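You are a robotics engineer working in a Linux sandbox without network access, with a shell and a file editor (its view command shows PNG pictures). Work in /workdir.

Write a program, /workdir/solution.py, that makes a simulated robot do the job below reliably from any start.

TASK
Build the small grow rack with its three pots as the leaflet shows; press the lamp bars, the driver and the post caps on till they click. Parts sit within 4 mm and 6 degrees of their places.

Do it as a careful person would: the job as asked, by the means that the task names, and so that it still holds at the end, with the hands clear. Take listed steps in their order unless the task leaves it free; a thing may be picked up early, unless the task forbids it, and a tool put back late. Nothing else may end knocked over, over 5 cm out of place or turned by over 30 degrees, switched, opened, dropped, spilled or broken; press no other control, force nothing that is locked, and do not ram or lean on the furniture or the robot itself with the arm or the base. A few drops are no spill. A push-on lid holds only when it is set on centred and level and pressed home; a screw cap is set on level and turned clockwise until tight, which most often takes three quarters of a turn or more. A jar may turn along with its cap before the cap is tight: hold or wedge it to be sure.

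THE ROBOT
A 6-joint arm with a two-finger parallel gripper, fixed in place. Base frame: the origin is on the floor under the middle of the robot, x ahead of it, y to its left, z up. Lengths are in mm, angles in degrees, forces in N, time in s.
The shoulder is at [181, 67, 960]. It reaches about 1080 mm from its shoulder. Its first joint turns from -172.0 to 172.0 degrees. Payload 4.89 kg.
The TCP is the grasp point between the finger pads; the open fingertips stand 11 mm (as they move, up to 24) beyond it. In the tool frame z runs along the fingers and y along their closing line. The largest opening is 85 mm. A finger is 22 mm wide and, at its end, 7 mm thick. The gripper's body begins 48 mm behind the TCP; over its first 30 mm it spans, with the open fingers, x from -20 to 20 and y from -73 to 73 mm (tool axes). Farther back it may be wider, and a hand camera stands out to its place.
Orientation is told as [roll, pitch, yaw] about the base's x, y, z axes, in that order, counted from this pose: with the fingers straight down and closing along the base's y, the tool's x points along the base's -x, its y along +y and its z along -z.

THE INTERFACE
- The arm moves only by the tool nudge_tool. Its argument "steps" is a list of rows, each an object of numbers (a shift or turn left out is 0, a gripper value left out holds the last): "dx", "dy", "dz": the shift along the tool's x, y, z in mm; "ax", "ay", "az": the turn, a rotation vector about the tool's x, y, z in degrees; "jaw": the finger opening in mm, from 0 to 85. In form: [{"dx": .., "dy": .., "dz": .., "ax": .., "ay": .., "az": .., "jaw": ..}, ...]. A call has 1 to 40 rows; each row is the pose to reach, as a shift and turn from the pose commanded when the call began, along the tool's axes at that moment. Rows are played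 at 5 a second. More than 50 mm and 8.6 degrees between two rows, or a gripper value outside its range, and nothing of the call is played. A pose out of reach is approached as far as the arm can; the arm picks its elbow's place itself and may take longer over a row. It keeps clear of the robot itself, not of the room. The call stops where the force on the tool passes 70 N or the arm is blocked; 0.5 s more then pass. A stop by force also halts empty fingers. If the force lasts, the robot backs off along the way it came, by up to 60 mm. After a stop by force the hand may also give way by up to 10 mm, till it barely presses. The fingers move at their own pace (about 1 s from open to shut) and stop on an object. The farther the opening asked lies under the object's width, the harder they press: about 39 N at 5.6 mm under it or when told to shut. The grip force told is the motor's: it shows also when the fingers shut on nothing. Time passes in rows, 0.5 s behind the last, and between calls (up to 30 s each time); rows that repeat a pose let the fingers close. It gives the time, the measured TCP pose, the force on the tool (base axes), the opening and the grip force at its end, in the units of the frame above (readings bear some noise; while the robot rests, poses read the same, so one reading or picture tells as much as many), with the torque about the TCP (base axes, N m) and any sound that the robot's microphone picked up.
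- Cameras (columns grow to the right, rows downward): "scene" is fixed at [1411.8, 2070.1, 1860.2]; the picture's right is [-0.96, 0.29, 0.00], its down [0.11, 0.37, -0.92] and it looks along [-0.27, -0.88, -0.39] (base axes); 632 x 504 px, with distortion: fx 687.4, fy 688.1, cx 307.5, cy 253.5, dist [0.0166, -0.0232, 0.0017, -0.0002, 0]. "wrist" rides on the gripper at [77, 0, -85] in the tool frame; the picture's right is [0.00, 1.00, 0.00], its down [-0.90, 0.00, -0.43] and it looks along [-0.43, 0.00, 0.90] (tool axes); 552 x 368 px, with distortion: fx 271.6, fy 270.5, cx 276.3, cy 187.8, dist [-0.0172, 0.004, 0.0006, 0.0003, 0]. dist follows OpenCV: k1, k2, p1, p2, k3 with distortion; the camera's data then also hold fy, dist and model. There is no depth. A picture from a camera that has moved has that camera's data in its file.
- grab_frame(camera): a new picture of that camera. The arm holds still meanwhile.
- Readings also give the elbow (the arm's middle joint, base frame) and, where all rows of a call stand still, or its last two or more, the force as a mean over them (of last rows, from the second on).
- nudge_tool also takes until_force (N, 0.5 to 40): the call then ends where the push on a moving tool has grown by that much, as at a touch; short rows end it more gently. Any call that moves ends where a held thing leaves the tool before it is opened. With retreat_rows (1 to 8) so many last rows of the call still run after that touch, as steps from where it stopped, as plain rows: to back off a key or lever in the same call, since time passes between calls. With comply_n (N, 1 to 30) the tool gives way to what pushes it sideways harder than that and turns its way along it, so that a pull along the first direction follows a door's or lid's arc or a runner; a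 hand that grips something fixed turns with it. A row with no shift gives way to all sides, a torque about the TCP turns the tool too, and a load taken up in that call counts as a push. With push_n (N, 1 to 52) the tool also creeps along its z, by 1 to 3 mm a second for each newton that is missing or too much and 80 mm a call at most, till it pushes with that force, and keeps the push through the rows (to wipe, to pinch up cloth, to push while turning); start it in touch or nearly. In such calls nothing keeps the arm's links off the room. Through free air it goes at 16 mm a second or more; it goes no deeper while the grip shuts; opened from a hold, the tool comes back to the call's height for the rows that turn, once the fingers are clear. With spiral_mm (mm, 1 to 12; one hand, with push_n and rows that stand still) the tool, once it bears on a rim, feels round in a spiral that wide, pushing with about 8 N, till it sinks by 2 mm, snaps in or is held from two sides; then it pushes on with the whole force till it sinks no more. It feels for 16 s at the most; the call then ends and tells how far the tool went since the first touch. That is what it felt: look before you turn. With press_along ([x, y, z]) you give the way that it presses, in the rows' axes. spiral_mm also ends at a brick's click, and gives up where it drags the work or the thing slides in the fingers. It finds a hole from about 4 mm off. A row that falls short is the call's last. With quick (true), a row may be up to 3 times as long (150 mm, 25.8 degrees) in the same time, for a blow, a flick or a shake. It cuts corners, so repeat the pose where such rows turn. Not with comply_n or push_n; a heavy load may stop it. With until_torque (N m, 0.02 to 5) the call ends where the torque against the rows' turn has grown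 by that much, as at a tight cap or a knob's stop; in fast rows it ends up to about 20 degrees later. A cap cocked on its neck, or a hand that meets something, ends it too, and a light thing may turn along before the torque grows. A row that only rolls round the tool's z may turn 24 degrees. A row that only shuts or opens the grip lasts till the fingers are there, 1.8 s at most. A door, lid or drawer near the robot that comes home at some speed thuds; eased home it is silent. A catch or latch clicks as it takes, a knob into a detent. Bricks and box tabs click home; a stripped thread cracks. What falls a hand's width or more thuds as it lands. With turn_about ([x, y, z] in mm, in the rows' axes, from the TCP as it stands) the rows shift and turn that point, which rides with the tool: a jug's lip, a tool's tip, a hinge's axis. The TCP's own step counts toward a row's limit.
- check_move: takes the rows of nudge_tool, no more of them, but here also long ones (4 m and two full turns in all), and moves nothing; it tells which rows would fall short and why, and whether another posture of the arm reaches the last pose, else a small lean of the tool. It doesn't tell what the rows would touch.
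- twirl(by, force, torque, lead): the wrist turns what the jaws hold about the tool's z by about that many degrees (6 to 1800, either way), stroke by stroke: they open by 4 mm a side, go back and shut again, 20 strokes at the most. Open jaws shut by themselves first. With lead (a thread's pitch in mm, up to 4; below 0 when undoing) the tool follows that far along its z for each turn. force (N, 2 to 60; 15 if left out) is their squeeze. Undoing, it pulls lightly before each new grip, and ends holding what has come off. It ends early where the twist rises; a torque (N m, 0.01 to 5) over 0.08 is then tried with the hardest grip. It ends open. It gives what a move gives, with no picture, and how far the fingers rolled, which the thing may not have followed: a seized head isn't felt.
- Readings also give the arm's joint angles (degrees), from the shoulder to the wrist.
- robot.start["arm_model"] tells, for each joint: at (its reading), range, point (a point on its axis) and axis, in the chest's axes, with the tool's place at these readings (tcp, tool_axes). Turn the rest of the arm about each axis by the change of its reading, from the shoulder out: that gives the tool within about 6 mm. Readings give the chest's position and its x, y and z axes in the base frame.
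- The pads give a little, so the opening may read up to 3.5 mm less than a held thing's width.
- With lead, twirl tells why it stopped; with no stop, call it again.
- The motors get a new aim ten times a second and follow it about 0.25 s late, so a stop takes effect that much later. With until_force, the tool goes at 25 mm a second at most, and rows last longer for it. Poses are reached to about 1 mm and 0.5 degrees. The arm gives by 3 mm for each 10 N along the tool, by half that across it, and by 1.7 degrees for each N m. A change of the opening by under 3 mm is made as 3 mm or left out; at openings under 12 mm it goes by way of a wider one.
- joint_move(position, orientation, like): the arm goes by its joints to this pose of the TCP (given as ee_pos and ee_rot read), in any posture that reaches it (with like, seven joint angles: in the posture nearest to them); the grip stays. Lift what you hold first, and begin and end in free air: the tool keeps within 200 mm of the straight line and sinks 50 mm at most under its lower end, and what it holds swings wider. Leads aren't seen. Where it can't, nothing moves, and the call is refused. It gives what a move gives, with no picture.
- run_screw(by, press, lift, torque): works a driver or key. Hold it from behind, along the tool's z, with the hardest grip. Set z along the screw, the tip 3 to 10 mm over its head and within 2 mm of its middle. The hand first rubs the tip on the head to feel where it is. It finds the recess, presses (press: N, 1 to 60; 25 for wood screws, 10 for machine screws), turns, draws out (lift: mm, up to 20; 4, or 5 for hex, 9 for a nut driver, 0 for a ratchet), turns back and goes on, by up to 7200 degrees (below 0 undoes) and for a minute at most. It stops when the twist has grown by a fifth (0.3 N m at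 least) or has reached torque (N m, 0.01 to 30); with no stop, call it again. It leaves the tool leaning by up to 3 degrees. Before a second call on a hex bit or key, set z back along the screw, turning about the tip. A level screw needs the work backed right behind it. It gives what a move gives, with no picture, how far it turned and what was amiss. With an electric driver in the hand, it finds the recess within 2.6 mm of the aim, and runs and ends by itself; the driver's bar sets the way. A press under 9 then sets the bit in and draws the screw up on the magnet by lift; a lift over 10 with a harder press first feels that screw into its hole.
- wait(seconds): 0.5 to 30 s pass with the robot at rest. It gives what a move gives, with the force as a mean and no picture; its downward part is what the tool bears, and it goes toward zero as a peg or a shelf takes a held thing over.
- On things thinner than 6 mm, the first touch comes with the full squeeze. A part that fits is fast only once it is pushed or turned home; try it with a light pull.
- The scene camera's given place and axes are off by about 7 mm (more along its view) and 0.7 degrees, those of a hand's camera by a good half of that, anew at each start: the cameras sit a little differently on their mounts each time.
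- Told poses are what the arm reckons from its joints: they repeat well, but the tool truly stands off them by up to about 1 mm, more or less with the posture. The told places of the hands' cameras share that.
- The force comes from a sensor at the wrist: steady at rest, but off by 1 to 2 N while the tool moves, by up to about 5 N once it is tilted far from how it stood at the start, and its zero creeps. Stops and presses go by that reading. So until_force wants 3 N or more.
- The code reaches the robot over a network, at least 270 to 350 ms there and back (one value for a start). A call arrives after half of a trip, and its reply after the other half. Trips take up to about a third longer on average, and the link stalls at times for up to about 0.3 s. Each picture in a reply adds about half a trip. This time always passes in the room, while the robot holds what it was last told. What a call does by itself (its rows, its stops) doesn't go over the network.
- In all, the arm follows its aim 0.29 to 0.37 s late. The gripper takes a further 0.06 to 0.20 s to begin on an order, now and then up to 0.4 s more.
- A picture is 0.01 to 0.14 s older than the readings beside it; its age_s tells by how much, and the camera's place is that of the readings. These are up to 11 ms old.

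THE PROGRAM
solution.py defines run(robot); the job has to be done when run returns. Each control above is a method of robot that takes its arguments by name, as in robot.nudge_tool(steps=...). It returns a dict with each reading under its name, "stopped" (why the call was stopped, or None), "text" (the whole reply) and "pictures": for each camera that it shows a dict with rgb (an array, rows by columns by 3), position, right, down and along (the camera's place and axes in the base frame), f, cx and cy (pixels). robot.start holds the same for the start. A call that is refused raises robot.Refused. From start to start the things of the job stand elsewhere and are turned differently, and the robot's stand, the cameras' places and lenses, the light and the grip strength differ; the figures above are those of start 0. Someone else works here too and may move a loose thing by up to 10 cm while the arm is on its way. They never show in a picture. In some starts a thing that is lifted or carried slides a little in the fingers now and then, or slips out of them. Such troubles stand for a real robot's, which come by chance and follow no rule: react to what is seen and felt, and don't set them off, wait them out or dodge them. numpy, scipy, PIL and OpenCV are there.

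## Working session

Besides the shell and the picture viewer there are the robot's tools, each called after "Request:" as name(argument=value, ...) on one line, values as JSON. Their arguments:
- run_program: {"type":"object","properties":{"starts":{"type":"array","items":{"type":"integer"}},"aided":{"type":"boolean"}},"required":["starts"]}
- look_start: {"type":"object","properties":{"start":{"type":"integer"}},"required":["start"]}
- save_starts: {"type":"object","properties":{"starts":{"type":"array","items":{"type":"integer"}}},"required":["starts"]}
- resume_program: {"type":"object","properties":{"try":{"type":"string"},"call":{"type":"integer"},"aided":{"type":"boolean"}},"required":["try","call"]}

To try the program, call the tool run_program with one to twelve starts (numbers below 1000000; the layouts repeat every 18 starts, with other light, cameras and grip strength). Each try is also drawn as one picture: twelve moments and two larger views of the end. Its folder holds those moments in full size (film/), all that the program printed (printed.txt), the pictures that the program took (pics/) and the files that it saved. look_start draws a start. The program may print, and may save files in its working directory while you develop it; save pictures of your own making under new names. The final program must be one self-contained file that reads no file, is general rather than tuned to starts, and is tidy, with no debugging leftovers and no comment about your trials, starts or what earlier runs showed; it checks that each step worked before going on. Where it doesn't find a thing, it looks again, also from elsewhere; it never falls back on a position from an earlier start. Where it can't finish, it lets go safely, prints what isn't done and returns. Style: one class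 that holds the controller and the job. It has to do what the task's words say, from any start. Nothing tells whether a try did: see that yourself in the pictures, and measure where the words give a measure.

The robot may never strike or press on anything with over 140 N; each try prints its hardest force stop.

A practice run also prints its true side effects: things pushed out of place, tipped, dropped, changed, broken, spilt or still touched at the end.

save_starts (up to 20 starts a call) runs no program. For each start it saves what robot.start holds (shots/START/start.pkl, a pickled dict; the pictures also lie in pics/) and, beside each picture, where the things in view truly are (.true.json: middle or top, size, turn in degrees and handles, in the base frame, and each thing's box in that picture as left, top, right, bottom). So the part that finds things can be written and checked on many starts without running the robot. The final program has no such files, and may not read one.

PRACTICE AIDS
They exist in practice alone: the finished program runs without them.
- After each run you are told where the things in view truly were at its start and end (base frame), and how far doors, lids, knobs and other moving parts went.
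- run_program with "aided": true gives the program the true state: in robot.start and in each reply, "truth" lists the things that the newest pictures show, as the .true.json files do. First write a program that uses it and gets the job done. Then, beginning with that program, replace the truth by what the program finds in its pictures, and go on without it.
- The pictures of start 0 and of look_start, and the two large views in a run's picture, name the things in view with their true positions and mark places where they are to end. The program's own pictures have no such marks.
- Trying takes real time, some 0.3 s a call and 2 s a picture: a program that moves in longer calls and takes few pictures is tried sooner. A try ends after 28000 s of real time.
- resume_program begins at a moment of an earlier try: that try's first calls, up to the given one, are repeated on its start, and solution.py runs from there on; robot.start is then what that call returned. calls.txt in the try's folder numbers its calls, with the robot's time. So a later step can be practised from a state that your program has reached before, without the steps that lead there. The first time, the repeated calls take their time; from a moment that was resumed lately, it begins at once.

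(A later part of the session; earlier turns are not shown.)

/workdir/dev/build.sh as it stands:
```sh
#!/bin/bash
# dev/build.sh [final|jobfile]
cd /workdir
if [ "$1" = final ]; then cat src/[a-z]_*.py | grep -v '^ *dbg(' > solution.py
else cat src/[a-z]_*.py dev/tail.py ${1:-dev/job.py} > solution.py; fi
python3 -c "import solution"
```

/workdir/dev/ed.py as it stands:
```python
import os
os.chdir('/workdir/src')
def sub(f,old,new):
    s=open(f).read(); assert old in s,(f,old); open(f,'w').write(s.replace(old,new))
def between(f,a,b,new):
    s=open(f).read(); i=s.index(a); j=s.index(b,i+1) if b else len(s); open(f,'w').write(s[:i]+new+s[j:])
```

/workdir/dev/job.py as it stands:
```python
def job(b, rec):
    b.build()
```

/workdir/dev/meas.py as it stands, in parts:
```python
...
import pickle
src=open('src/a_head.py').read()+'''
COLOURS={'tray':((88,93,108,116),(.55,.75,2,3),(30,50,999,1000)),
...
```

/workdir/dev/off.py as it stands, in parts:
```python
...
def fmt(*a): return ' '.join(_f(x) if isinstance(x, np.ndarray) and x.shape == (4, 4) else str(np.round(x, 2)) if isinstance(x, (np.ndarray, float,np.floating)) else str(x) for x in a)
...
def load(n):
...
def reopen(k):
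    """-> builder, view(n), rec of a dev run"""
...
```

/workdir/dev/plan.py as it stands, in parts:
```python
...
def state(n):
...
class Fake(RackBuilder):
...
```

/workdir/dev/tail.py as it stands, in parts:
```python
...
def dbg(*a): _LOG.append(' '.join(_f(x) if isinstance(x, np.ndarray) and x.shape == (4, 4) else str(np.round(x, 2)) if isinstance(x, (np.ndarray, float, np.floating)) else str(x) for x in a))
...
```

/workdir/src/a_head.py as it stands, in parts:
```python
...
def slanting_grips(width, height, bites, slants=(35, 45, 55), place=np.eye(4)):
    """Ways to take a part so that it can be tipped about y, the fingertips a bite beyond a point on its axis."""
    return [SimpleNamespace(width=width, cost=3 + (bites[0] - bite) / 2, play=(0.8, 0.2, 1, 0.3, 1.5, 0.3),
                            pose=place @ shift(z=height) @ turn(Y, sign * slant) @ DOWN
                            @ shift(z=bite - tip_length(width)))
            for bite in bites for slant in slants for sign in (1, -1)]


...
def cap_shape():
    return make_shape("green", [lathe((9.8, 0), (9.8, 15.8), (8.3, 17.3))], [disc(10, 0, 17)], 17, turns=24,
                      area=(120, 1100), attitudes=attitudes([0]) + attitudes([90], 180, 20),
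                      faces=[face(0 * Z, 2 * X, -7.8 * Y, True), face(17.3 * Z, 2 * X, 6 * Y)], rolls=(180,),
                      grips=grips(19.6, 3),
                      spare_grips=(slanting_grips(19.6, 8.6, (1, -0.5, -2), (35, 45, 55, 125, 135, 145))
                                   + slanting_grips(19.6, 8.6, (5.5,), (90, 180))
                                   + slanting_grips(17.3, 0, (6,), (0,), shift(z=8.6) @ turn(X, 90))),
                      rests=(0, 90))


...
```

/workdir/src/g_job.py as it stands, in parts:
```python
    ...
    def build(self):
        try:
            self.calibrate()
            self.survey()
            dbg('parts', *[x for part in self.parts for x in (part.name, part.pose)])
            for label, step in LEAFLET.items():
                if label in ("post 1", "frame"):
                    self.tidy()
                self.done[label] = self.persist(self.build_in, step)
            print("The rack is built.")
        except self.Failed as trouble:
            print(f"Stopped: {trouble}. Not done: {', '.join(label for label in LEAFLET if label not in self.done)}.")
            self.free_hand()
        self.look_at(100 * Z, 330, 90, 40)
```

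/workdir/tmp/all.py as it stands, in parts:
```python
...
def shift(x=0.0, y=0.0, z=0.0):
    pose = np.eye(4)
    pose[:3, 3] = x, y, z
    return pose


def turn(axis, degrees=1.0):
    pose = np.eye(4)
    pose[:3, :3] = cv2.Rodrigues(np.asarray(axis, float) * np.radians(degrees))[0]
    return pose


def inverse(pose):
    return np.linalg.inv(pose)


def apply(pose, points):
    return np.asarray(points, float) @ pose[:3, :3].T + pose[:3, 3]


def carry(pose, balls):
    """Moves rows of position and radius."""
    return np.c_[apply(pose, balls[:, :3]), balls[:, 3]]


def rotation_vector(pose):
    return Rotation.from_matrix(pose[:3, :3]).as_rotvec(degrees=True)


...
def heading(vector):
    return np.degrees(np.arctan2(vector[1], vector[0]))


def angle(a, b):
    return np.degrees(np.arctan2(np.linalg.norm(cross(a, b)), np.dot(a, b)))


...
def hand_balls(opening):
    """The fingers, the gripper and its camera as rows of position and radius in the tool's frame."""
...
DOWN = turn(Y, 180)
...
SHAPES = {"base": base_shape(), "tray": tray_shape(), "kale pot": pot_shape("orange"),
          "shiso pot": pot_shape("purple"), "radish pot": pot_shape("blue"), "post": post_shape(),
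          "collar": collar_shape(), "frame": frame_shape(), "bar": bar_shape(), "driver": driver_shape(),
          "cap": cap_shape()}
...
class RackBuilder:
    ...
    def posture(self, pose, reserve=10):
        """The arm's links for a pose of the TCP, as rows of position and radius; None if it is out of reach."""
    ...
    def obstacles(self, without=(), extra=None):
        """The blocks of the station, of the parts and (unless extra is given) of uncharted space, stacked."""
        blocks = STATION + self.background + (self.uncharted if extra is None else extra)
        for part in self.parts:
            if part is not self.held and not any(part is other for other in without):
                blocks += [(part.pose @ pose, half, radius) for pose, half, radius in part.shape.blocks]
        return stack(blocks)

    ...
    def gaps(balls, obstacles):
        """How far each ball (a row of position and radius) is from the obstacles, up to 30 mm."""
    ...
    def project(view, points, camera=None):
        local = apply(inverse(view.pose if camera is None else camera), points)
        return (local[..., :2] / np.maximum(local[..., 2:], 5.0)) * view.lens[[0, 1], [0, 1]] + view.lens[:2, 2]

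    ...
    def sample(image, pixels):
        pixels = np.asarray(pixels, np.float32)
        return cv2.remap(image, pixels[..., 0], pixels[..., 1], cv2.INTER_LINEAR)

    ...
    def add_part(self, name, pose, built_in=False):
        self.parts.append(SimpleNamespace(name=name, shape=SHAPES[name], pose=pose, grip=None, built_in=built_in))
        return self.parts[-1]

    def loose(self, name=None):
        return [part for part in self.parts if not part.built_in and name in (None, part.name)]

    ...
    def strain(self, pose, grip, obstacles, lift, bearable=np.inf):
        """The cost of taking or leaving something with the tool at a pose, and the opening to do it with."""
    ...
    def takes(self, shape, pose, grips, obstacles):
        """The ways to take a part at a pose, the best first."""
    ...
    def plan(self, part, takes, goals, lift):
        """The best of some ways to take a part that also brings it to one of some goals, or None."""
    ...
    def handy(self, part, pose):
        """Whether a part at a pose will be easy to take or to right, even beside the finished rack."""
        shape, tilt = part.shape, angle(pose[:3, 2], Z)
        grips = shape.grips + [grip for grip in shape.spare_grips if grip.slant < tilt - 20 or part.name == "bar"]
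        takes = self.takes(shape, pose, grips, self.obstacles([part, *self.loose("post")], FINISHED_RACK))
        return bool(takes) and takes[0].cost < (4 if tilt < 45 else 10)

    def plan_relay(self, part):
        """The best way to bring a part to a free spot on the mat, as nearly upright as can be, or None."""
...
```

View /workdir/start0/pics/000_scene.png

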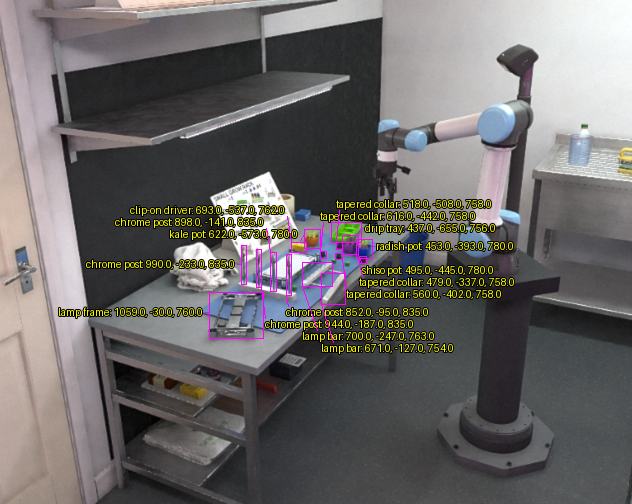

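```bash
cd /workdir; export OMP_NUM_THREADS=1 OPENBLAS_NUM_THREADS=1; cat > tmp/u.py <<'E'
import sys; N=int(sys.argv[1]); sys.argv=['x','[]']
exec(open('dev/plan.py').read().split("if __name__")[0])
W,mount,links,bg,parts=state(N); st=pickle.load(open(f'/workdir/shots/{N}/start.pkl','rb'))
b=Fake(SimpleNamespace(start=st,Refused=KeyError)); b.world,b.mount,b.links,b.background=W,mount,links,bg
b.commanded=inverse(W)@shift(0,-100,280)@turn(Z,90)@DOWN; b.notes=[]; b.rows=0; b.grab=0; b.watch=True; b.uncharted=[]
for a,p in parts: b.add_part(a,p)
print(apply(W,links.foot), links)
for p in b.loose('cap'):
    print(fmt(p.pose))
part=min(b.loose('cap'),key=lambda p:-p.pose[1,3])
print([ (round(x[0][0,3]),round(x[0][1,3]-x[1][1]),round(x[1][2]*2-8)) for x in bg if abs(x[0][0,3]-part.pose[0,3])<100 and x[1][2]<30])
ob=b.obstacles([part])
for g in part.shape.grips+part.shape.spare_grips:
    res=[]
    for like in part.shape.turns:
        T=part.pose@like@g.pose
        if T[2,2]<-0.5 and abs(T[2,1])<0.3:
            balls=carry(T,hand_balls(g.width)); gp=b.gaps(balls,ob)
            res.append((round(angle(T[:3,2],-Z)),round(heading(T[:3,0])),b.posture(T) is not None,b.posture(T,0) is not None,round(gp.min(),1)))
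    if res: print(round(g.slant),res)
E
python3 tmp/u.py 0; ls shots/0 shots/0/pics | head -20; python3 -c "
import json;t=json.load(open('shots/0/pics/000_scene.true.json'));print(str(t)[:300])"
```

```text
[ 277.72589499 -757.53157104  212.08928122] namespace(foot=array([5.99e+01, 2.00e-01, 9.60e+02]), upper=np.float64(424.99554686452683), fore=np.float64(392.02920728166606), side=np.float64(133.985395424327), link=np.float64(99.89544810994921), hand=np.float64(242.10876498916738))
[-134.2 126.7 1.3|89.7 -0.0 99.4]
[-137.0 -106.1 0.0|0.4 -0.3 0.4]
[155.0 -125.2 0.1|0.1 0.0 1.6]
[155.0 -185.0 -0.0|0.4 0.1 0.0]
[(-220, 190, 35), (-100, 214, 35), (-60, 214, 35)]
35 [(56, -11, False, False, np.float64(-11.3)), (55, 9, False, False, np.float64(-8.0)), (56, 30, True, True, np.float64(-11.3))]
35 [(56, 169, False, False, np.float64(-4.4)), (55, -171, False, False, np.float64(-0.2)), (56, -150, True, True, np.float64(-4.4))]
45 [(47, -5, False, False, np.float64(-3.3)), (45, 9, False, False, np.float64(0.9)), (47, 24, True, True, np.float64(-3.3))]
45 [(47, 175, False, False, np.float64(-3.3)), (45, -171, False, False, np.float64(0.9)), (47, -156, True, True, np.float64(-3.3))]
55 [(37, -1, False, False, np.float64(-2.0)), (35, 9, False, False, np.float64(2.2)), (37, 20, True, True, np.float64(-2.0))]
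55 [(37, 179, False, False, np.float64(-2.0)), (35, -171, False, False, np.float64(2.2)), (37, -160, True, True, np.float64(-2.0))]
125 [(38, 20, False, False, np.float64(-2.1)), (35, 9, False, False, np.float64(-6.9)), (38, -1, False, False, np.float64(-43.8))]
125 [(38, -160, False, False, np.float64(-2.1)), (35, -171, False, False, np.float64(-6.9)), (38, 179, False, False, np.float64(-43.8))]
135 [(47, 24, False, False, np.float64(-3.4)), (45, 9, False, False, np.float64(-0.2)), (47, -5, False, False, np.float64(-24.9))]
135 [(47, -156, False, False, np.float64(-3.4)), (45, -171, False, False, np.float64(-0.2)), (47, 175, False, False, np.float64(-24.9))]
145 [(57, 30, False, False, np.float64(-4.4)), (55, 9, False, False, np.float64(-5.6)), (57, -11, False, False, np.float64(-17.6))]
145 [(57, -150, False, False, np.float64(-14.7)), (55, -171, False, False, np.float64(-17.6)), (57, 169, False, False, np.float64(-20.9))]
35 [(56, -11, False, False, np.float64(-10.4)), (55, 9, False, False, np.float64(-7.2)), (56, 30, True, True, np.float64(-10.4))]
35 [(56, 169, False, False, np.float64(-3.5)), (55, -171, False, False, np.float64(0.6)), (56, -150, True, True, np.float64(-3.6))]
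45 [(47, -5, False, False, np.float64(-2.3)), (45, 9, False, False, np.float64(1.9)), (47, 24, True, True, np.float64(-2.3))]
45 [(47, 175, False, False, np.float64(-2.3)), (45, -171, False, False, np.float64(1.9)), (47, -156, True, True, np.float64(-2.3))]
55 [(37, -1, False, False, np.float64(-0.8)), (35, 9, False, False, np.float64(3.5)), (37, 20, True, True, np.float64(-0.8))]
55 [(37, 179, False, False, np.float64(-0.8)), (35, -171, False, False, np.float64(3.5)), (37, -160, True, True, np.float64(-0.8))]
125 [(38, 20, False, False, np.float64(-0.9)), (35, 9, False, False, np.float64(-6.7)), (38, -1, False, False, np.float64(-43.4))]
125 [(38, -160, False, False, np.float64(-0.9)), (35, -171, False, False, np.float64(-6.7)), (38, 179, False, False, np.float64(-43.4))]
135 [(47, 24, False, False, np.float64(-2.4)), (45, 9, False, False, np.float64(-0.3)), (47, -5, False, False, np.float64(-25.2))]
135 [(47, -156, False, False, np.float64(-2.4)), (45, -171, False, False, np.float64(-0.3)), (47, 175, False, False, np.float64(-25.2))]
145 [(57, 30, False, False, np.float64(-3.6)), (55, 9, False, False, np.float64(-6.8)), (57, -11, False, False, np.float64(-17.3))]
145 [(57, -150, False, False, np.float64(-13.8)), (55, -171, False, False, np.float64(-16.8)), (57, 169, False, False, np.float64(-20.1))]
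35 [(56, -11, False, False, np.float64(-9.6)), (55, 9, False, False, np.float64(-6.3)), (56, 30, True, True, np.float64(-9.6))]
35 [(56, 169, False, False, np.float64(-2.7)), (55, -171, False, False, np.float64(1.5)), (56, -150, True, True, np.float64(-2.7))]
45 [(47, -5, False, False, np.float64(-1.2)), (45, 9, False, False, np.float64(3.0)), (47, 24, True, True, np.float64(-1.3))]
45 [(47, 175, False, False, np.float64(-1.2)), (45, -171, False, False, np.float64(3.0)), (47, -156, True, True, np.float64(-1.3))]
55 [(37, -1, False, False, np.float64(0.4)), (35, 9, False, False, np.float64(4.7)), (37, 20, True, True, np.float64(0.4))]
55 [(37, 179, False, False, np.float64(0.4)), (35, -171, False, False, np.float64(4.7)), (37, -160, True, True, np.float64(0.4))]
125 [(38, 20, False, False, np.float64(0.3)), (35, 9, False, False, np.float64(-6.4)), (38, -1, False, False, np.float64(-42.5))]
125 [(38, -160, False, False, np.float64(0.3)), (35, -171, False, False, np.float64(-6.4)), (38, 179, False, False, np.float64(-42.5))]
135 [(47, 24, False, False, np.float64(-1.3)), (45, 9, False, False, np.float64(-0.3)), (47, -5, False, False, np.float64(-25.6))]
135 [(47, -156, False, False, np.float64(-1.3)), (45, -171, False, False, np.float64(-0.3)), (47, 175, False, False, np.float64(-25.6))]
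145 [(57, 30, False, False, np.float64(-2.8)), (55, 9, False, False, np.float64(-8.1)), (57, -11, False, False, np.float64(-16.9))]
145 [(57, -150, False, False, np.float64(-13.0)), (55, -171, False, False, np.float64(-15.9)), (57, 169, False, False, np.float64(-19.2))]
90 [(15, 9, False, False, np.float64(-0.5)), (0, 9, False, False, np.float64(2.3)), (15, 9, True, True, np.float64(-0.5))]
90 [(15, -171, False, False, np.float64(-0.5)), (0, -171, False, False, np.float64(2.3)), (15, -171, True, True, np.float64(-9.2))]
90 [(60, 99, False, False, np.float64(-106.0)), (45, 99, False, False, np.float64(-72.5)), (30, 99, False, False, np.float64(-29.0)), (15, 99, False, False, np.float64(-10.2)), (0, 99, False, False, np.float64(3.2)), (15, 99, False, False, np.float64(0.6)), (30, 100, False, False, np.float64(-1.5)), (45, 100, False, False, np.float64(-2.8))]
90 [(60, 99, False, False, np.float64(-106.0)), (45, 99, False, False, np.float64(-72.5)), (30, 99, False, False, np.float64(-29.0)), (15, 99, False, False, np.float64(-10.2)), (0, 99, False, False, np.float64(3.2)), (15, 99, False, False, np.float64(0.6)), (30, 100, False, False, np.float64(-1.5)), (45, 100, False, False, np.float64(-2.8))]
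shots/0:
pics
start.pkl

shots/0/pics:
000_scene.json
000_scene.png
000_scene.true.json
000_wrist.json
000_wrist.png
000_wrist.true.json
{'time_s': 0.0, 'things': [{'name': 'drip tray', 'centre': [437.0, -655.0, 756.0], 'size': [225.0, 85.0, 20.0], 'yaw': -125.0, 'tilt': 3, 'foot_top_z': [740.0, 772.0], 'box': [331, 222, 361, 242]}, {'name': 'kale pot', 'centre': [622.0, -573.0, 780.0], 'size': [52.0, 52.0, 64.0], 'yaw': -138.0, 'til
```

```bash
cd /workdir; export OMP_NUM_THREADS=1 OPENBLAS_NUM_THREADS=1; python3 - <<'E'
exec(open('dev/ed.py').read())
sub('a_head.py',"""                                   + slanting_grips(17.3, 0, (6,), (0,), shift(z=8.6) @ turn(X, 90))),
""","""                                   + slanting_grips(17.3, 0, (6, 3), (0,), shift(z=8.6) @ turn(X, 90))
                                   + slanting_grips(17.3, 0, (6, 3), (0,), shift(z=8.6) @ turn(X, -90))),
""")
sub('a_head.py',"for bite in bites for slant in slants for sign in (1, -1)]","for bite in bites for slant in slants for sign in ((1, -1) if slant % 180 else (1,))]")
E
dev/build.sh; time python3 dev/plan.py "[0,14]"; time python3 dev/plan.py "range(18,42)"
```

```text
0: FAIL the cap can't be taken cpu16 frame:c9/24/24; cap views2
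14: ok cpu41 cap:c12/35/55; relay cap [-50 145]->[ 147 -126] t90; cap:c12/45/45; relay cap [ 147 -126]->[ 170 -130] t0; cap:c11/36/36; relay cap [ 223 -225]->[ 230 -182] t89; cap:c16/37/55; relay cap [ 230 -182]->[ 230 -190] t0
0 plain ok
18: FAIL the post can't be taken cpu4 shiso pot:c12/28/55; relay shiso pot [297 -95]->[ 350 -160] t0; <post 91.3 [-284 124]>
20: FAIL the shiso pot can't be taken cpu3 kale pot:c9/38/45; relay kale pot [289 95]->[290 50] t0; <shiso pot 83.2 [ 308 -121]>
21: FAIL no free way for the arm cpu12 collar:c9/55/23; relay collar [164 -29]->[230 -50] t102; collar:c11/57/45
22: FAIL the post can't be taken cpu4 radish pot:c9/28/55; relay radish pot [ 299 -115]->[ 290 -130] t0; <post 91.3 [-212 107]>
23: FAIL no free way for the arm cpu10 collar:c9/23/23; relay collar [175 23]->[225 -19] t102; collar:c13/47/55
24: FAIL the bar can't be taken cpu12 <collar 0 [ 320 -180]>; <frame 0 [-378 -132]>; <bar 0 [-50 -95]>
25: FAIL no free way for the arm cpu4 <kale pot 83.2 [280 108]>; relay kale pot [285 88]->[355 -0] t83; kale pot:c9/28/55
26: FAIL the post can't be taken cpu10 <radish pot 0 [340 -29]>; relay cap [157 109]->[260 20] t0; <post 91.3 [-245  25]>
27: FAIL the post can't be taken cpu5 <shiso pot 83.2 [ 290 -248]>; shiso pot:c9/59/24; <post 91.3 [-191 132]>
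29: FAIL the bar can't be taken cpu16 <collar 0 [ 202 -223]>; frame:c9/24/24; <bar 180 [  5 -101]>
31: FAIL the bar can't be taken cpu12 relay post [-261 -105]->[ 250 -186] t91; post:c9/41/50; <bar 0 [ -3 -91]>
32: FAIL the post can't be taken cpu14 cap:c12/35/55; relay cap [-50 145]->[ 147 -126] t90; <post 91.3 [-171  65]>
34: FAIL the bar can't be taken cpu8 <collar 0 [ 266 -114]>; <collar 0 [ 371 -191]>; <bar 180 [ -46 -123]>
35: FAIL the post can't be taken cpu7 relay shiso pot [ 293 -139]->[ 410 -100] t0; <radish pot 0 [262  5]>; <post 91.3 [-245 -29]>
36: FAIL the post can't be taken cpu5 <post 91.3 [-260  57]>; <post 91.3 [-168 -123]>; post:c10/41/50
37: FAIL the bar can't be taken cpu9 <collar 0 [249 -16]>; <collar 0 [246 -53]>; <bar 90 [ -7 -96]>
39: FAIL the bar can't be taken cpu10 <collar 0 [ 340 -136]>; <frame 0 [-457  -2]>; <bar 0 [ 67 -100]>
40: FAIL the post can't be taken cpu5 relay radish pot [283 -37]->[290 -70] t0; <post 91.3 [-242 -88]>; <post 91.3 [-242 -184]>
6 plain ok
real	0m41.901s
user	0m57.103s
sys	0m0.250s

real	2m49.666s
user	5m17.332s
sys	0m0.962s
```

```bash
cd /workdir; export OMP_NUM_THREADS=1 OPENBLAS_NUM_THREADS=1; sed -i 's/for g in part.shape.grips+part.shape.spare_grips:/for g in part.shape.spare_grips[-4:]:/; s/round(gp.min(),1)))/float(round(gp.min(),1)),b.posture(T@shift(z=-g.hover)) is not None, b.posture(shift(z=20)@T) is not None))/' tmp/u.py; python3 tmp/u.py 0 | tail -4 | sed 's/False/F/g;s/True/T/g'; ls runs | tr '\n' ' ' | tail -c 900
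```

```text
90 [(60, 99, F, F, -106.0, F, F), (45, 99, F, F, -72.5, F, F), (30, 99, F, F, -29.0, F, F), (15, 99, F, F, -10.2, F, F), (0, 99, F, F, 3.2, F, F), (15, 99, F, F, 0.6, F, F), (30, 100, F, F, -1.5, F, F), (45, 100, F, F, -2.8, F, F)]
90 [(60, 99, F, F, -108.6, F, F), (45, 99, F, F, -74.6, F, F), (30, 99, F, F, -30.4, F, F), (15, 99, F, F, -10.1, F, F), (0, 99, F, F, 4.5, F, F), (15, 99, F, F, 3.5, F, F), (30, 100, F, F, 1.1, F, F), (45, 100, F, F, -0.7, F, F)]
90 [(0, -81, F, F, 3.2, F, F), (15, -81, T, T, 0.6, T, T), (30, -80, T, T, -1.5, T, T), (45, -80, T, T, -19.4, T, T), (60, -81, F, F, -106.0, F, F), (45, -81, F, F, -72.5, F, F), (30, -81, F, F, -29.0, F, F), (15, -81, F, F, 0.6, F, F)]
90 [(0, -81, F, F, 6.2, F, F), (15, -81, T, T, 3.5, T, T), (30, -80, T, T, 1.1, T, T), (45, -80, T, T, -17.2, T, T), (60, -81, F, F, -108.6, F, F), (45, -81, F, F, -74.6, F, F), (30, -81, F, F, -30.4, F, F), (15, -81, F, F, 3.5, F, F)]
002_start1 003_start0 004_start0 005_start6 006_start0 006_start1 006_start2 006_start3 006_start4 006_start5 006_start6 006_start7 006_start8 007_start10 007_start11 007_start12 007_start13 007_start14 007_start15 007_start16 007_start17 007_start9 008_start6 009_start6 010_start3 011_start3 012_start3 013_start3 014_start3 015_start12 016_start12 017_start12 018_start12 019_start12 020_start1 020_start12 020_start13 021_start13 022_start13 023_start13 024_start13 024_start3 
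```

```bash
cd /workdir; export OMP_NUM_THREADS=1 OPENBLAS_NUM_THREADS=1; python3 - <<'E'
exec(open('tmp/u.py').read().replace('int(sys.argv[1])','0').split('print(apply(W')[0].replace('import sys;','import sys;'))
part=min(b.loose('cap'),key=lambda p:-p.pose[1,3]); sh=part.shape; ob=b.obstacles([part])
t=b.takes(sh,part.pose,sh.grips+sh.spare_grips,ob); print([(x.cost,x.opening) for x in t])
print(b.handy(part,part.pose))
p=b.plan_relay(part); print(p and fmt(p.total,p.end))
g=sh.spare_grips[-1]
for like in sh.turns:
    T=part.pose@like@g.pose
    if abs(angle(T[:3,2],-Z)-15)<3: print(b.strain(T,g,ob,20),[b.posture(e) is None for e in (T,T@shift(z=-g.hover),shift(z=20)@T)],g.hover)
E
```

```text
[(np.float64(5.853454073994376), 33.3), (np.float64(6.935262154455302), 33.3)]
False
5.95 [-168.4 -161.4 10.0|89.7 -0.0 99.4]
(np.float64(1.3534540739943757), 33.3) [False, False, False] 22.999999000000102
(inf, None) [True, True, True] 22.999999000000102
```

```bash
cd /workdir; export OMP_NUM_THREADS=1 OPENBLAS_NUM_THREADS=1; sed -i 's/if label in ("post 1", "frame"):/if label in ("tray", "post 1", "frame"):/' src/g_job.py; dev/build.sh; python3 dev/plan.py "[0,11]"; cat dev/lg.sh
```

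```text
0: ok cpu27 relay cap [-134 127]->[-168 -161] t90; frame:c9/24/24; cap:c12/45/45; relay cap [-168 -161]->[-160 -160] t0
11: ok cpu21 relay cap [-179  1]->[-160 -160] t0; frame:c9/24/24; bar:c6/8/8
0 plain ok
#!/bin/bash
# dev/lg.sh RUN [pattern]
grep -E "^(${2:-=====|GRIP|DOWN|SPIRAL|PRESS|CHECK|TROUBLE|TOP|BASE})|sound" /workdir/runs/$1*/log.txt | cut -c1-${3:-150}
```

Request:
run_program(starts=[0,2,7,14])

```text
start 0: the program ran to its end; ended at 1288 s after 530 calls; force stops 0; side effects: none; picture: runs/025_start0/film.png
truly, at the start (base frame, mm): drip tray middle [437.0, -655.0, 756.0], turned -125.0 degrees; kale pot middle [622.0, -573.0, 780.0], turned -138.0 degrees; shiso pot middle [495.0, -445.0, 780.0], turned -135.0 degrees; radish pot middle [453.0, -393.0, 780.0], turned -44.0 degrees; chrome post middle [852.0, -95.0, 835.0], turned -135.0 degrees; tapered collar middle [479.0, -337.0, 758.0], turned 85.0 degrees; chrome post middle [898.0, -141.0, 835.0], turned -135.0 degrees; tapered collar middle [560.0, -402.0, 758.0], turned -135.0 degrees; chrome post middle [944.0, -187.0, 835.0], turned -135.0 degrees; tapered collar middle [616.0, -442.0, 758.0], turned 63.0 degrees; chrome post middle [990.0, -233.0, 835.0], turned -135.0 degrees; tapered collar middle [518.0, -508.0, 758.0], turned -110.0 degrees; lamp frame middle [1059.0, -30.0, 760.0], turned 71.0 degrees; lamp bar middle [700.0, -247.0, 763.0], turned -135.0 degrees; lamp bar middle [671.0, -127.0, 754.0], turned 53.0 degrees; clip-on driver middle [693.0, -537.0, 762.0], turned -45.0 degrees
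truly, at the end (base frame, mm): drip tray middle [792.0, -341.0, 782.0], turned 45.0 degrees; kale pot middle [843.0, -289.0, 808.0], turned -135.0 degrees; shiso pot middle [790.0, -340.0, 808.0], turned -45.0 degrees; radish pot middle [739.0, -391.0, 808.0], turned 45.0 degrees; chrome post middle [844.0, -201.0, 841.0], turned -135.0 degrees; chrome post middle [653.0, -391.0, 841.0], turned -135.0 degrees; tapered collar middle [652.0, -391.0, 901.0], turned -134.0 degrees; chrome post middle [931.0, -288.0, 841.0], turned -135.0 degrees; chrome post middle [740.0, -479.0, 841.0], turned -165.0 degrees; tapered collar middle [843.0, -201.0, 901.0], turned -109.0 degrees; lamp frame middle [792.0, -339.0, 906.0], turned 45.0 degrees; lamp bar middle [817.0, -365.0, 920.0], turned -135.0 degrees; lamp bar middle [766.0, -314.0, 920.0], turned 45.0 degrees; clip-on driver middle [792.0, -339.0, 926.0], turned -135.0 degrees; post cap middle [740.0, -479.0, 926.0], turned -108.0 degrees; post cap middle [931.0, -288.0, 926.0], turned 16.0 degrees
Looking again: the radish pot isn't where it was seen.
The rack is built.

start 2: the program ran to its end; ended at 5 s after 2 calls; force stops 0; side effects: none; picture: runs/025_start2/film.png
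truly, at the start (base frame, mm): drip tray middle [276.0, -690.0, 756.0], turned -31.0 degrees; kale pot middle [443.0, -634.0, 780.0], turned 136.0 degrees; shiso pot middle [327.0, -499.0, 780.0], turned 55.0 degrees; radish pot middle [382.0, -544.0, 780.0], turned -132.0 degrees; chrome post middle [675.0, -131.0, 835.0], turned -135.0 degrees; tapered collar middle [274.0, -543.0, 758.0], turned 137.0 degrees; chrome post middle [721.0, -177.0, 835.0], turned -135.0 degrees; tapered collar middle [396.0, -380.0, 758.0], turned 136.0 degrees; chrome post middle [767.0, -223.0, 835.0], turned -135.0 degrees; tapered collar middle [219.0, -499.0, 758.0], turned -63.0 degrees; chrome post middle [813.0, -269.0, 835.0], turned -135.0 degrees; tapered collar middle [468.0, -522.0, 758.0], turned -135.0 degrees; lamp frame middle [890.0, -44.0, 760.0], turned 172.0 degrees; lamp bar middle [523.0, -283.0, 763.0], turned -135.0 degrees; lamp bar middle [458.0, -170.0, 750.0], turned 50.0 degrees; clip-on driver middle [516.0, -573.0, 762.0], turned -45.0 degrees
truly, at the end (base frame, mm): drip tray middle [276.0, -690.0, 756.0], turned -31.0 degrees; kale pot middle [443.0, -634.0, 780.0], turned 136.0 degrees; shiso pot middle [327.0, -499.0, 780.0], turned 55.0 degrees; radish pot middle [382.0, -544.0, 780.0], turned -132.0 degrees; chrome post middle [675.0, -131.0, 835.0], turned -135.0 degrees; tapered collar middle [274.0, -543.0, 758.0], turned 137.0 degrees; chrome post middle [721.0, -177.0, 835.0], turned -135.0 degrees; tapered collar middle [396.0, -380.0, 758.0], turned 136.0 degrees; chrome post middle [767.0, -223.0, 835.0], turned -135.0 degrees; tapered collar middle [219.0, -499.0, 758.0], turned -63.0 degrees; chrome post middle [813.0, -269.0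, 835.0], turned -135.0 degrees; tapered collar middle [468.0, -522.0, 758.0], turned -135.0 degrees; lamp frame middle [890.0, -44.0, 760.0], turned 172.0 degrees; lamp bar middle [523.0, -283.0, 763.0], turned -135.0 degrees; lamp bar middle [458.0, -170.0, 750.0], turned 50.0 degrees; clip-on driver middle [516.0, -573.0, 762.0], turned -45.0 degrees
Stopped: the arm fell short of a pose. Not done: tray, kale pot, shiso pot, radish pot, post 1, post 2, post 3, post 4, collar 1, collar 2, collar 3, collar 4, frame, bar 1, bar 2, driver, cap 1, cap 2, cap 3, cap 4.
f.look_at(100 * Z, 330, 90, 40)
    ~~~~~~~~~~~~^^^^^^^^^^^^^^^^^^^^^^
  File "solution.py", line 916, in look_at
    self.move(*route)
    ~~~~~~~~~^^^^^^^^
  File "solution.py", line 548, in move
    raise self.Failed("the arm fell short of a pose")
<run_path>.Failed: the arm fell short of a pose

start 7: the program ran to its end; ended at 1279 s after 520 calls; force stops 0; side effects: none; picture: runs/025_start7/film.png
truly, at the start (base frame, mm): drip tray middle [373.0, -700.0, 757.0], turned 52.0 degrees; kale pot middle [544.0, -610.0, 780.0], turned -129.0 degrees; shiso pot middle [389.0, -481.0, 780.0], turned -135.0 degrees; radish pot middle [453.0, -544.0, 780.0], turned -132.0 degrees; chrome post middle [746.0, -131.0, 835.0], turned -135.0 degrees; tapered collar middle [286.0, -559.0, 758.0], turned 37.0 degrees; chrome post middle [792.0, -177.0, 835.0], turned -135.0 degrees; tapered collar middle [348.0, -574.0, 758.0], turned -171.0 degrees; chrome post middle [838.0, -223.0, 835.0], turned -135.0 degrees; tapered collar middle [496.0, -479.0, 758.0], turned -135.0 degrees; chrome post middle [884.0, -269.0, 835.0], turned -135.0 degrees; tapered collar middle [524.0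, -518.0, 758.0], turned 81.0 degrees; lamp frame middle [929.0, -30.0, 760.0], turned 151.0 degrees; lamp bar middle [594.0, -283.0, 763.0], turned -135.0 degrees; lamp bar middle [555.0, -244.0, 763.0], turned -135.0 degrees; clip-on driver middle [587.0, -573.0, 762.0], turned -45.0 degrees
truly, at the end (base frame, mm): drip tray middle [685.0, -376.0, 782.0], turned -135.0 degrees; kale pot middle [736.0, -323.0, 808.0], turned -45.0 degrees; shiso pot middle [685.0, -374.0, 808.0], turned 135.0 degrees; radish pot middle [632.0, -427.0, 808.0], turned 135.0 degrees; chrome post middle [738.0, -236.0, 841.0], turned -135.0 degrees; tapered collar middle [738.0, -236.0, 901.0], turned 35.0 degrees; chrome post middle [547.0, -427.0, 841.0], turned -135.0 degrees; chrome post middle [825.0, -323.0, 841.0], turned -136.0 degrees; tapered collar middle [547.0, -426.0, 901.0], turned -117.0 degrees; chrome post middle [634.0, -514.0, 841.0], turned -135.0 degrees; lamp frame middle [686.0, -374.0, 906.0], turned -135.0 degrees; lamp bar middle [711.0, -400.0, 920.0], turned 45.0 degrees; lamp bar middle [661.0, -349.0, 920.0], turned 45.0 degrees; clip-on driver middle [686.0, -374.0, 926.0], turned -135.0 degrees; post cap middle [738.0, -236.0, 926.0], turned -140.0 degrees; post cap middle [825.0, -323.0, 926.0], turned -166.0 degrees
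The rack is built.

start 14: the program ran to its end; ended at 1741 s after 692 calls; force stops 0; side effects: none; picture: runs/025_start14/film.png
truly, at the start (base frame, mm): drip tray middle [372.0, -638.0, 757.0], turned -114.0 degrees; kale pot middle [516.0, -537.0, 780.0], turned -138.0 degrees; shiso pot middle [378.0, -436.0, 780.0], turned 112.0 degrees; radish pot middle [472.0, -474.0, 780.0], turned -26.0 degrees; chrome post middle [746.0, -60.0, 835.0], turned -135.0 degrees; tapered collar middle [299.0, -384.0, 758.0], turned -15.0 degrees; chrome post middle [792.0, -106.0, 835.0], turned -135.0 degrees; tapered collar middle [454.0, -366.0, 758.0], turned -135.0 degrees; chrome post middle [838.0, -152.0, 835.0], turned -135.0 degrees; tapered collar middle [495.0, -396.0, 758.0], turned 58.0 degrees; chrome post middle [884.0, -198.0, 835.0], turned -135.0 degrees; tapered collar middle [539.0, -451.0, 758.0], turned -135.0 degrees; lamp frame middle [928.0, 62.0, 760.0], turned 51.0 degrees; lamp bar middle [594.0, -212.0, 763.0], turned -135.0 degrees; lamp bar middle [572.0, -182.0, 763.0], turned -135.0 degrees; clip-on driver middle [587.0, -502.0, 762.0], turned -45.0 degrees
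truly, at the end (base frame, mm): drip tray middle [687.0, -303.0, 782.0], turned 45.0 degrees; kale pot middle [739.0, -251.0, 808.0], turned -135.0 degrees; shiso pot middle [687.0, -302.0, 808.0], turned -135.0 degrees; radish pot middle [634.0, -354.0, 808.0], turned 45.0 degrees; chrome post middle [738.0, -165.0, 841.0], turned -135.0 degrees; tapered collar middle [738.0, -165.0, 901.0], turned -16.0 degrees; chrome post middle [547.0, -355.0, 841.0], turned -134.0 degrees; chrome post middle [825.0, -253.0, 841.0], turned -135.0 degrees; tapered collar middle [547.0, -355.0, 901.0], turned 28.0 degrees; chrome post middle [634.0, -444.0, 841.0], turned -135.0 degrees; lamp frame middle [687.0, -304.0, 906.0], turned -135.0 degrees; lamp bar middle [712.0, -330.0, 920.0], turned 45.0 degrees; lamp bar middle [661.0, -279.0, 920.0], turned -135.0 degrees; clip-on driver middle [687.0, -304.0, 926.0], turned -135.0 degrees; post cap middle [635.0, -444.0, 926.0], turned 111.0 degrees; post cap middle [707.0, -106.0, 756.0], turned -135.0 degrees
Looking again: the collar isn't where it was seen.
Looking again: the fingers met something on their way to the cap.
Looking again: the fingers met something on their way to the cap.
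Looking again: the fingers met something on their way to the cap.
Looking again: the fingers met something on their way to the cap.
Looking again: the fingers met something on their way to the cap.
Looking again: the fingers met something on their way to the cap.
Stopped: the fingers met something on their way to the cap. Not done: cap 2, cap 3, cap 4.
```

```bash
cd /workdir; cat runs/025_start2/log.txt | head -5 | cut -c1-400; python3 - <<'E'
import pickle
for n in range(18):
    s=pickle.load(open(f'shots/{n}/start.pkl','rb')); print(n,s['ee_pos'],s['ee_rot'],s['joint angles'],s['chest position'],[round(x) for x in s['arm_model']['point'][0]])
E
dev/lg.sh 025_start14 "=====|INSPECT|PLAN|TROUBLE|PUT|HOVER" 190 | grep -B1 -A2 -E "INSPECT cap|TROUBLE" | head -40
```

```text
  #1 t3.2 n15  [83.8 -479.3 1037.2|-5.5 -15.8 -63.2] w 85.2 g 0.2 F [ 0.4  0.2 -0.4] out of reach, approached as far as the arm can: row 12 (row 12: the arm would meet the robot's body; short by 8.0 mm and 7.0 degrees)
  #2 t4.5 n34  [84.1 -478.6 1035.3|-5.5 -15.7 -63.7] w 85.2 g 0.2 F [ 0.5 -0.1 -0.8] out of reach, approached as far as the arm can: row 1 (row 1: the arm would meet the robot's body; short by 23.0 mm and 6.0 degrees)
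Traceback (most recent call last):
  File "solution.py", line 1620, in run
    job(b, rec)
0 [390.2, -318.8, 1021.8] [0.0, 0.0, 0.0] [-61.0, -4.6, 0.0, 112.4, 107.8, 90.0, -61.0] [-0.1, 0.2, 960.0] [60, 0, 0]
1 [558.8, 46.9, 1069.6] [0.0, 0.0, 0.1] [-10.1, -0.3, 0.0, 101.1, 100.8, 90.0, -10.2] [0.1, 0.1, 960.0] [60, 0, 0]
2 [156.1, -493.1, 1017.3] [0.0, 0.0, 0.0] [-94.5, 1.7, 0.0, 106.9, 108.6, 90.0, -94.5] [-0.1, -0.1, 960.2] [60, 0, 0]
3 [438.6, -255.1, 1040.8] [0.1, 0.0, -0.2] [-51.1, -5.7, 0.0, 110.5, 104.7, 89.9, -50.9] [-0.1, -0.1, 959.9] [60, 0, 0]
4 [343.7, -407.9, 1047.1] [0.0, 0.0, 0.0] [-70.8, -0.2, 0.0, 104.4, 104.1, 90.0, -70.8] [-0.1, -0.1, 960.0] [60, 0, 0]
5 [525.9, -360.5, 1064.4] [0.0, 0.0, 0.0] [-50.9, 11.9, 0.0, 88.2, 100.2, 90.0, -50.9] [-0.1, -0.0, 960.0] [60, 0, 0]
6 [300.9, -486.6, 1074.6] [-0.1, 0.0, 0.1] [-77.9, 5.3, 0.0, 94.5, 100.0, 90.0, -78.1] [0.0, 0.1, 960.0] [60, 0, 0]
7 [242.7, -398.0, 1031.0] [-0.1, 0.0, 0.0] [-83.2, -8.2, 0.0, 114.2, 106.1, 90.0, -83.1] [-0.0, -0.1, 960.0] [60, 0, 0]
8 [176.9, -416.6, 1048.3] [0.0, 0.1, -0.1] [-92.3, -9.5, 0.0, 112.6, 103.1, 90.1, -92.2] [0.2, -0.2, 959.9] [60, 0, 0]
9 [401.2, -396.3, 1049.3] [0.0, 0.0, -0.1] [-64.1, 3.4, 0.0, 100.4, 103.7, 90.0, -64.1] [0.1, 0.1, 960.1] [60, 0, 0]
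10 [279.9, -404.0, 1096.9] [0.0, 0.0, 0.0] [-78.4, -6.7, 0.0, 103.0, 96.3, 90.0, -78.4] [0.1, -0.0, 960.1] [60, 0, 0]
11 [582.2, 206.1, 1007.7] [0.1, -0.1, 0.1] [7.7, 10.1, 0.0, 99.1, 109.3, 90.0, 7.6] [0.2, -0.0, 960.0] [60, 0, 0]
12 [425.0, -363.5, 1070.9] [0.0, 0.0, 0.0] [-59.9, 1.6, 0.0, 99.0, 100.6, 90.0, -60.0] [-0.2, 0.0, 959.9] [60, 0, 0]
13 [451.4, -378.1, 1105.6] [0.0, 0.1, 0.0] [-58.2, 5.1, 0.0, 90.2, 95.2, 90.1, -58.2] [0.1, -0.1, 960.0] [60, 0, 0]
14 [504.2, -304.8, 1069.4] [0.0, 0.0, 0.0] [-48.9, 4.9, 0.0, 95.7, 100.5, 90.0, -48.8] [-0.1, -0.1, 960.0] [60, 0, 0]
15 [220.6, -452.6, 1099.1] [0.1, 0.0, -0.1] [-86.7, -3.8, 0.0, 100.1, 96.2, 90.0, -86.6] [-0.0, -0.1, 960.1] [60, 0, 0]
16 [254.4, -572.4, 1016.7] [0.0, 0.0, 0.0] [-84.1, 15.5, 0.0, 90.9, 106.5, 90.0, -84.1] [-0.0, 0.0, 960.0] [60, 0, 0]
17 [369.2, -258.7, 1072.9] [0.0, 0.0, 0.0] [-59.3, -14.7, 0.0, 112.9, 98.3, 90.0, -59.3] [-0.3, -0.1, 960.0] [60, 0, 0]
===== collar [-135.0 62.1 142.4|-0.1 0.1 89.9]
TROUBLE the collar isn't where it was seen
===== collar [-135.0 62.1 142.4|-0.1 0.1 89.9]
INSPECT collar [260.1 -194.3 0.0|-0.0 -0.0 0.7]
--
HOVER collar [329.9 -216.8 0.0|-0.0 0.0 90.7] [329.7 -217.0 0.0|-0.0 0.0 90.7] 0.73
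INSPECT cap [-50.0 153.8 9.1|179.3 1.2 3.3]
PLAN 6.07 [0.0 0.0 -9.9|0.0 -0.0 0.0] [-50.0 153.8 9.1|178.8 -0.7 -86.7] [-280.0 50.2 17.2|-180.0 -1.4 -86.7] 35.6 35.6
HOVER cap [-50.0 153.8 9.1|178.8 -0.7 -86.7] [-50.2 154.1 9.1|178.8 -0.7 -86.7] 0.95
--
===== cap [134.7 62.4 169.2|-0.0 0.0 -0.1]
INSPECT cap [126.9 -218.9 -0.1|0.0 0.0 -1.2]
PLAN 1.5 [-0.0 0.0 27.0|180.0 0.0 180.0] [126.9 -218.9 -0.1|0.0 -0.0 88.8] [134.7 62.4 169.2|0.0 0.0 89.9] 35.6 35.6
HOVER cap [126.9 -218.9 -0.1|0.0 -0.0 88.8] [126.9 -218.5 -0.1|0.0 -0.0 88.8] 0.98
===== cap [134.4 -61.6 169.2|-0.0 0.0 -0.1]
INSPECT cap [222.8 -224.5 2.2|90.6 0.3 -1.2]
PLAN 11.71 [18.8 0.0 -4.6|0.0 -55.0 0.0] [222.8 -224.5 2.2|153.9 -89.3 -65.1] [255.9 -182.5 10.2|153.9 -89.3 -35.1] 29.6 35.6
HOVER cap [222.8 -224.5 2.2|153.9 -89.3 -65.1] [222.5 -224.7 2.2|153.6 -89.3 -64.8] 0.96
TROUBLE the fingers met something on their way to the cap
===== cap [134.4 -61.6 169.2|-0.0 0.0 -0.1]
INSPECT cap [222.8 -224.5 2.4|90.7 -0.5 -1.1]
PLAN 11.63 [18.8 0.0 -4.6|0.0 -55.0 0.0] [222.8 -224.5 2.4|-141.0 -89.1 -130.1] [255.9 -182.6 10.2|-141.0 -89.1 -100.1] 29.6 35.6
HOVER cap [222.8 -224.5 2.4|-141.0 -89.1 -130.1] [222.5 -224.7 2.3|-140.8 -89.1 -130.2] 0.94
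TROUBLE the fingers met something on their way to the cap
===== cap [134.4 -61.6 169.2|-0.0 0.0 -0.1]
INSPECT cap [222.8 -224.6 2.2|90.7 0.8 -1.2]
PLAN 11.83 [18.8 0.0 -4.6|0.0 -55.0 0.0] [222.8 -224.6 2.2|129.5 -89.0 -40.7] [255.9 -182.6 10.2|129.5 -89.0 -10.7] 29.6 35.6
HOVER cap [222.8 -224.6 2.2|129.5 -89.0 -40.7] [222.6 -224.8 2.2|129.3 -89.0 -40.3] 0.93
TROUBLE the fingers met something on their way to the cap
===== cap [134.4 -61.6 169.2|-0.0 0.0 -0.1]
INSPECT cap [222.8 -224.7 2.2|90.5 0.8 -1.5]
PLAN 11.94 [18.8 0.0 -4.6|0.0 -55.0 0.0] [222.8 -224.7 2.2|120.6 -89.1 -32.1] [255.9 -182.5 10.1|120.6 -89.1 -2.1] 29.6 35.6
HOVER cap [222.8 -224.7 2.2|120.6 -89.1 -32.1] [222.9 -224.7 2.1|120.2 -89.1 -31.6] 0.96
TROUBLE the fingers met something on their way to the cap
===== cap [134.4 -61.6 169.2|-0.0 0.0 -0.1]
INSPECT cap [222.8 -224.6 2.2|90.4 0.5 -0.9]
PLAN 11.1 [18.8 0.0 -4.6|0.0 -55.0 0.0] [222.8 -224.6 2.2|131.6 -89.3 -42.5] [255.9 -182.6 10.1|131.6 -89.3 -12.5] 35.6 35.6
HOVER cap [222.8 -224.6 2.2|131.6 -89.3 -42.5] [222.7 -225.0 2.2|131.2 -89.3 -42.2] 0.94
TROUBLE the fingers met something on their way to the cap
===== cap [134.4 -61.6 169.2|-0.0 0.0 -0.1]
```

```bash
cd /workdir; grep -n -E "^(PLAN|PUT|GRIP cap|INSPECT cap|TROUBLE)" runs/025_start14/log.txt | grep -A6 "INSPECT cap \[-50" | cut -c1-170; grep -B3 -m2 "TROUBLE the fingers" runs/025_start14/log.txt | cut -c1-200; grep -n "INSPECT cap" -B1 runs/025_start14/log.txt | sed -n 1,12p | cut -c1-250; grep -n -m12 "pic" runs/025_start14/log.txt >/dev/null; awk '/HOVER cap \[222.8/{print prev; exit} {prev=$0}' runs/025_start14/log.txt
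```

```text
492:INSPECT cap [-50.0 153.8 9.1|179.3 1.2 3.3]
493:PLAN 6.07 [0.0 0.0 -9.9|0.0 -0.0 0.0] [-50.0 153.8 9.1|178.8 -0.7 -86.7] [-280.0 50.2 17.2|-180.0 -1.4 -86.7] 35.6 35.6
502:GRIP cap [-0.3   0.06 -0.3 ] [-0.   -0.06  0.  ] [ 0.94  0.82 -0.12 -0.12]
505:GRIP cap [-0.27  0.06 -0.31] [-0.   -0.04  0.  ] [ 0.96  0.85 -0.12 -0.12]
508:PUT cap [-280.0 50.2 17.2|-180.0 -1.4 -86.7] [-279.9 50.2 16.9|-179.8 -1.5 -86.8]
522:PLAN 2.54 [-0.0 0.0 25.6|180.0 0.0 180.0] [-429.8 -88.1 -0.7|-0.0 -0.0 6.4] [0.5 -0.5 145.5|-0.0 -0.0 179.9] 53 53
557:PLAN 2.45 [-0.0 0.0 26.9|180.0 0.0 180.0] [0.2 -129.9 6.8|-0.0 0.0 0.0] [-0.4 36.7 163.8|0.0 -0.0 179.9] 30 36
  #488 pic
HOVER cap [222.8 -224.5 2.2|153.9 -89.3 -65.1] [222.5 -224.7 2.2|153.6 -89.3 -64.8] 0.96
  #489 t1242.2 n7 {'until_force': 6} [223.1 -216.5 26.3|0.3 34.4 89.2] w 29.7 g 0.1 F [-0.4 -0.8 -0.5] stopped in row 7: FORCE; 
TROUBLE the fingers met something on their way to the cap
--
  #521 pic
HOVER cap [222.8 -224.5 2.4|-141.0 -89.1 -130.1] [222.5 -224.7 2.3|-140.8 -89.1 -130.2] 0.94
  #522 t1323.8 n7 {'until_force': 6} [222.8 -216.8 26.3|-0.8 34.3 88.5] w 30.0 g 0.4 F [-0.6 -0.8 -0.9] stopped in row 7: FORCE; 
TROUBLE the fingers met something on their way to the cap
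491-ORIENT [-50.0 153.8 9.1|179.3 1.2 3.3] 0.95 0.92 1.09 [-50.1 153.9 -7.3|0.0 0.0 4.5] 0.94 -0.92 0.81
492:INSPECT cap [-50.0 153.8 9.1|179.3 1.2 3.3]
--
658-ORIENT [126.9 -218.9 -0.1|0.0 0.0 -1.2] 0.93 0.46 1.0 [127.0 -219.0 15.4|-178.8 0.5 -1.4] 0.92 -0.08 0.87
659:INSPECT cap [126.9 -218.9 -0.1|0.0 0.0 -1.2]
--
699-ORIENT [222.8 -224.5 2.2|90.6 0.3 -1.2] 0.92 0.01 0.93 [222.5 -241.3 2.1|-88.4 0.5 -0.4] 0.92 -0.02 0.92
700:INSPECT cap [222.8 -224.5 2.2|90.6 0.3 -1.2]
--
741-ORIENT [222.8 -224.5 2.4|90.7 -0.5 -1.1] 0.96 0.01 0.96 [222.4 -241.3 2.1|-87.6 -1.0 -1.2] 0.93 -0.03 0.92
742:INSPECT cap [222.8 -224.5 2.4|90.7 -0.5 -1.1]
--
  #488 pic
```

```bash
cd /workdir; export OMP_NUM_THREADS=1; sed -n 670,700p runs/025_start14/log.txt | grep -o "#[0-9]* pic" | tr '\n' ' '; sed -n 1,12p dev/crop.py | cut -c1-200; A=$(sed -n 670,700p runs/025_start14/log.txt | grep -o "#[0-9]* pic" | tr -d '#pic ' | tail -7 | sed 's/$/:222.8,-233,2,25/' | paste -sd';'); python3 dev/crop.py 025_start14 "$A" 200 4
```

```text
#465 pic #473 pic #475 pic #477 pic #479 pic #481 pic #483 pic #485 pic # dev/crop.py RUN "n:x,y,z,half[:shape:yaw:roll];..." [size cols] : crops round world points, optional overlay
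exec(open('dev/off.py').read())
b,view,R=reopen(sys.argv[1]); size=int(sys.argv[3]) if len(sys.argv)>3 else 400; ims=[]
for w in sys.argv[2].split(';'):
    p=w.split(':'); v=view(int(p[0])); x,y,z,h=map(float,p[1].split(','))
    it=[]
    if len(p)>2:
        sh=SHAPES[p[2]]; q=list(map(float,p[3].split(','))); it=[(sh,shift(*q[:3])@turn(Z,q[3])@turn(X,q[4] if len(q)>4 else 0))]
    ims.append(crop(b,v,it,np.array([x,y,z]),h,size))
geo.sheet(ims,int(sys.argv[4]) if len(sys.argv)>4 else 3)
```

View /workdir/tmp/a.png

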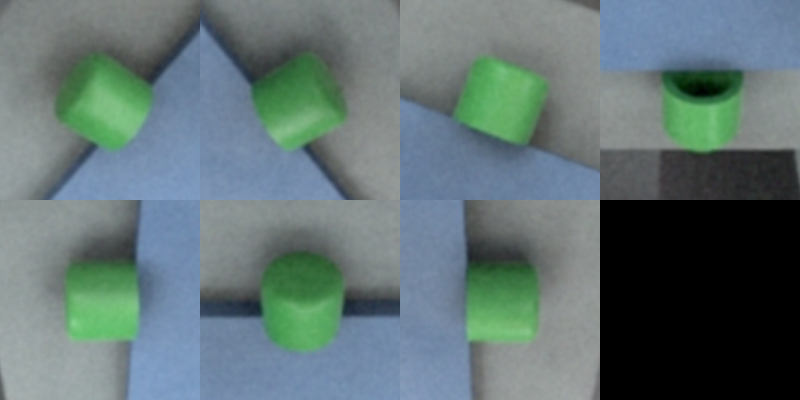

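```bash
cd /workdir; export OMP_NUM_THREADS=1; cat > tmp/v.py <<'E'
exec(open('dev/off.py').read())
b,view,R=reopen('025_start14'); sh=SHAPES['cap']
pose=shift(222.8,-224.5,2.2)@turn(Z,-1.2)@turn(X,90.6)
for n in (473,475,477,479,481,483,485):
    v=view(n)
    for side in sh.faces:
        points=apply(pose,side.points); facing=np.cos(np.radians(angle(pose[:3,:3]@side.normal,v.pose[:3,3]-points.mean((0,1)))))
        px=b.project(v,points); vals=b.sample(v.hsv[...,2],px)
        if facing>0.3: print(n,side.sign,round(facing,2),vals[:,12].round(), np.percentile(np.ptp(vals,axis=0)/(vals.max(0)+1),65).round(2))
E
python3 tmp/v.py
```

```text
479 1 0.68 [ 60.  15.   2.   3.   9.  19.  34.  40.  45.  65.  89. 102. 112. 123.
 130.] 0.98
483 -1 0.66 [62. 67. 71. 75. 80. 81. 81. 80. 79. 78. 79. 83. 85. 85. 86.] 0.28
```

```bash
cd /workdir; export OMP_NUM_THREADS=1; cat > tmp/j.py <<'E'
def job(b, rec):
    foot=b.links.foot
    for z in (1020,1150,1350):
        for r in (250,300,350,420,520,650):
            out=''
            for pan in range(-80,-125,-5):
                a=np.radians(pan)+np.arcsin(134/r)
                w=np.array([foot[0]+r*np.cos(a),foot[1]+r*np.sin(a),z])
                pose=shift(*w)@turn(Z,pan+20)@DOWN@shift(z=242)
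                st=inverse(b.aim)@pose
                t=rec.r.check_move(steps=[dict(zip(("dx","dy","dz","ax","ay","az"),map(float,(*st[:3,3],*rotation_vector(st)))))])['text']
                out+='B' if 'body' in t else 'S' if 'short' in t and 'none' not in t.lower() and 'no row' not in t.lower() else '.'
                if (z,r,pan) in((1020,420,-80),): dbg(t)
            dbg(z,r,out)
E
dev/build.sh tmp/j.py
```

```text
(no output)
```

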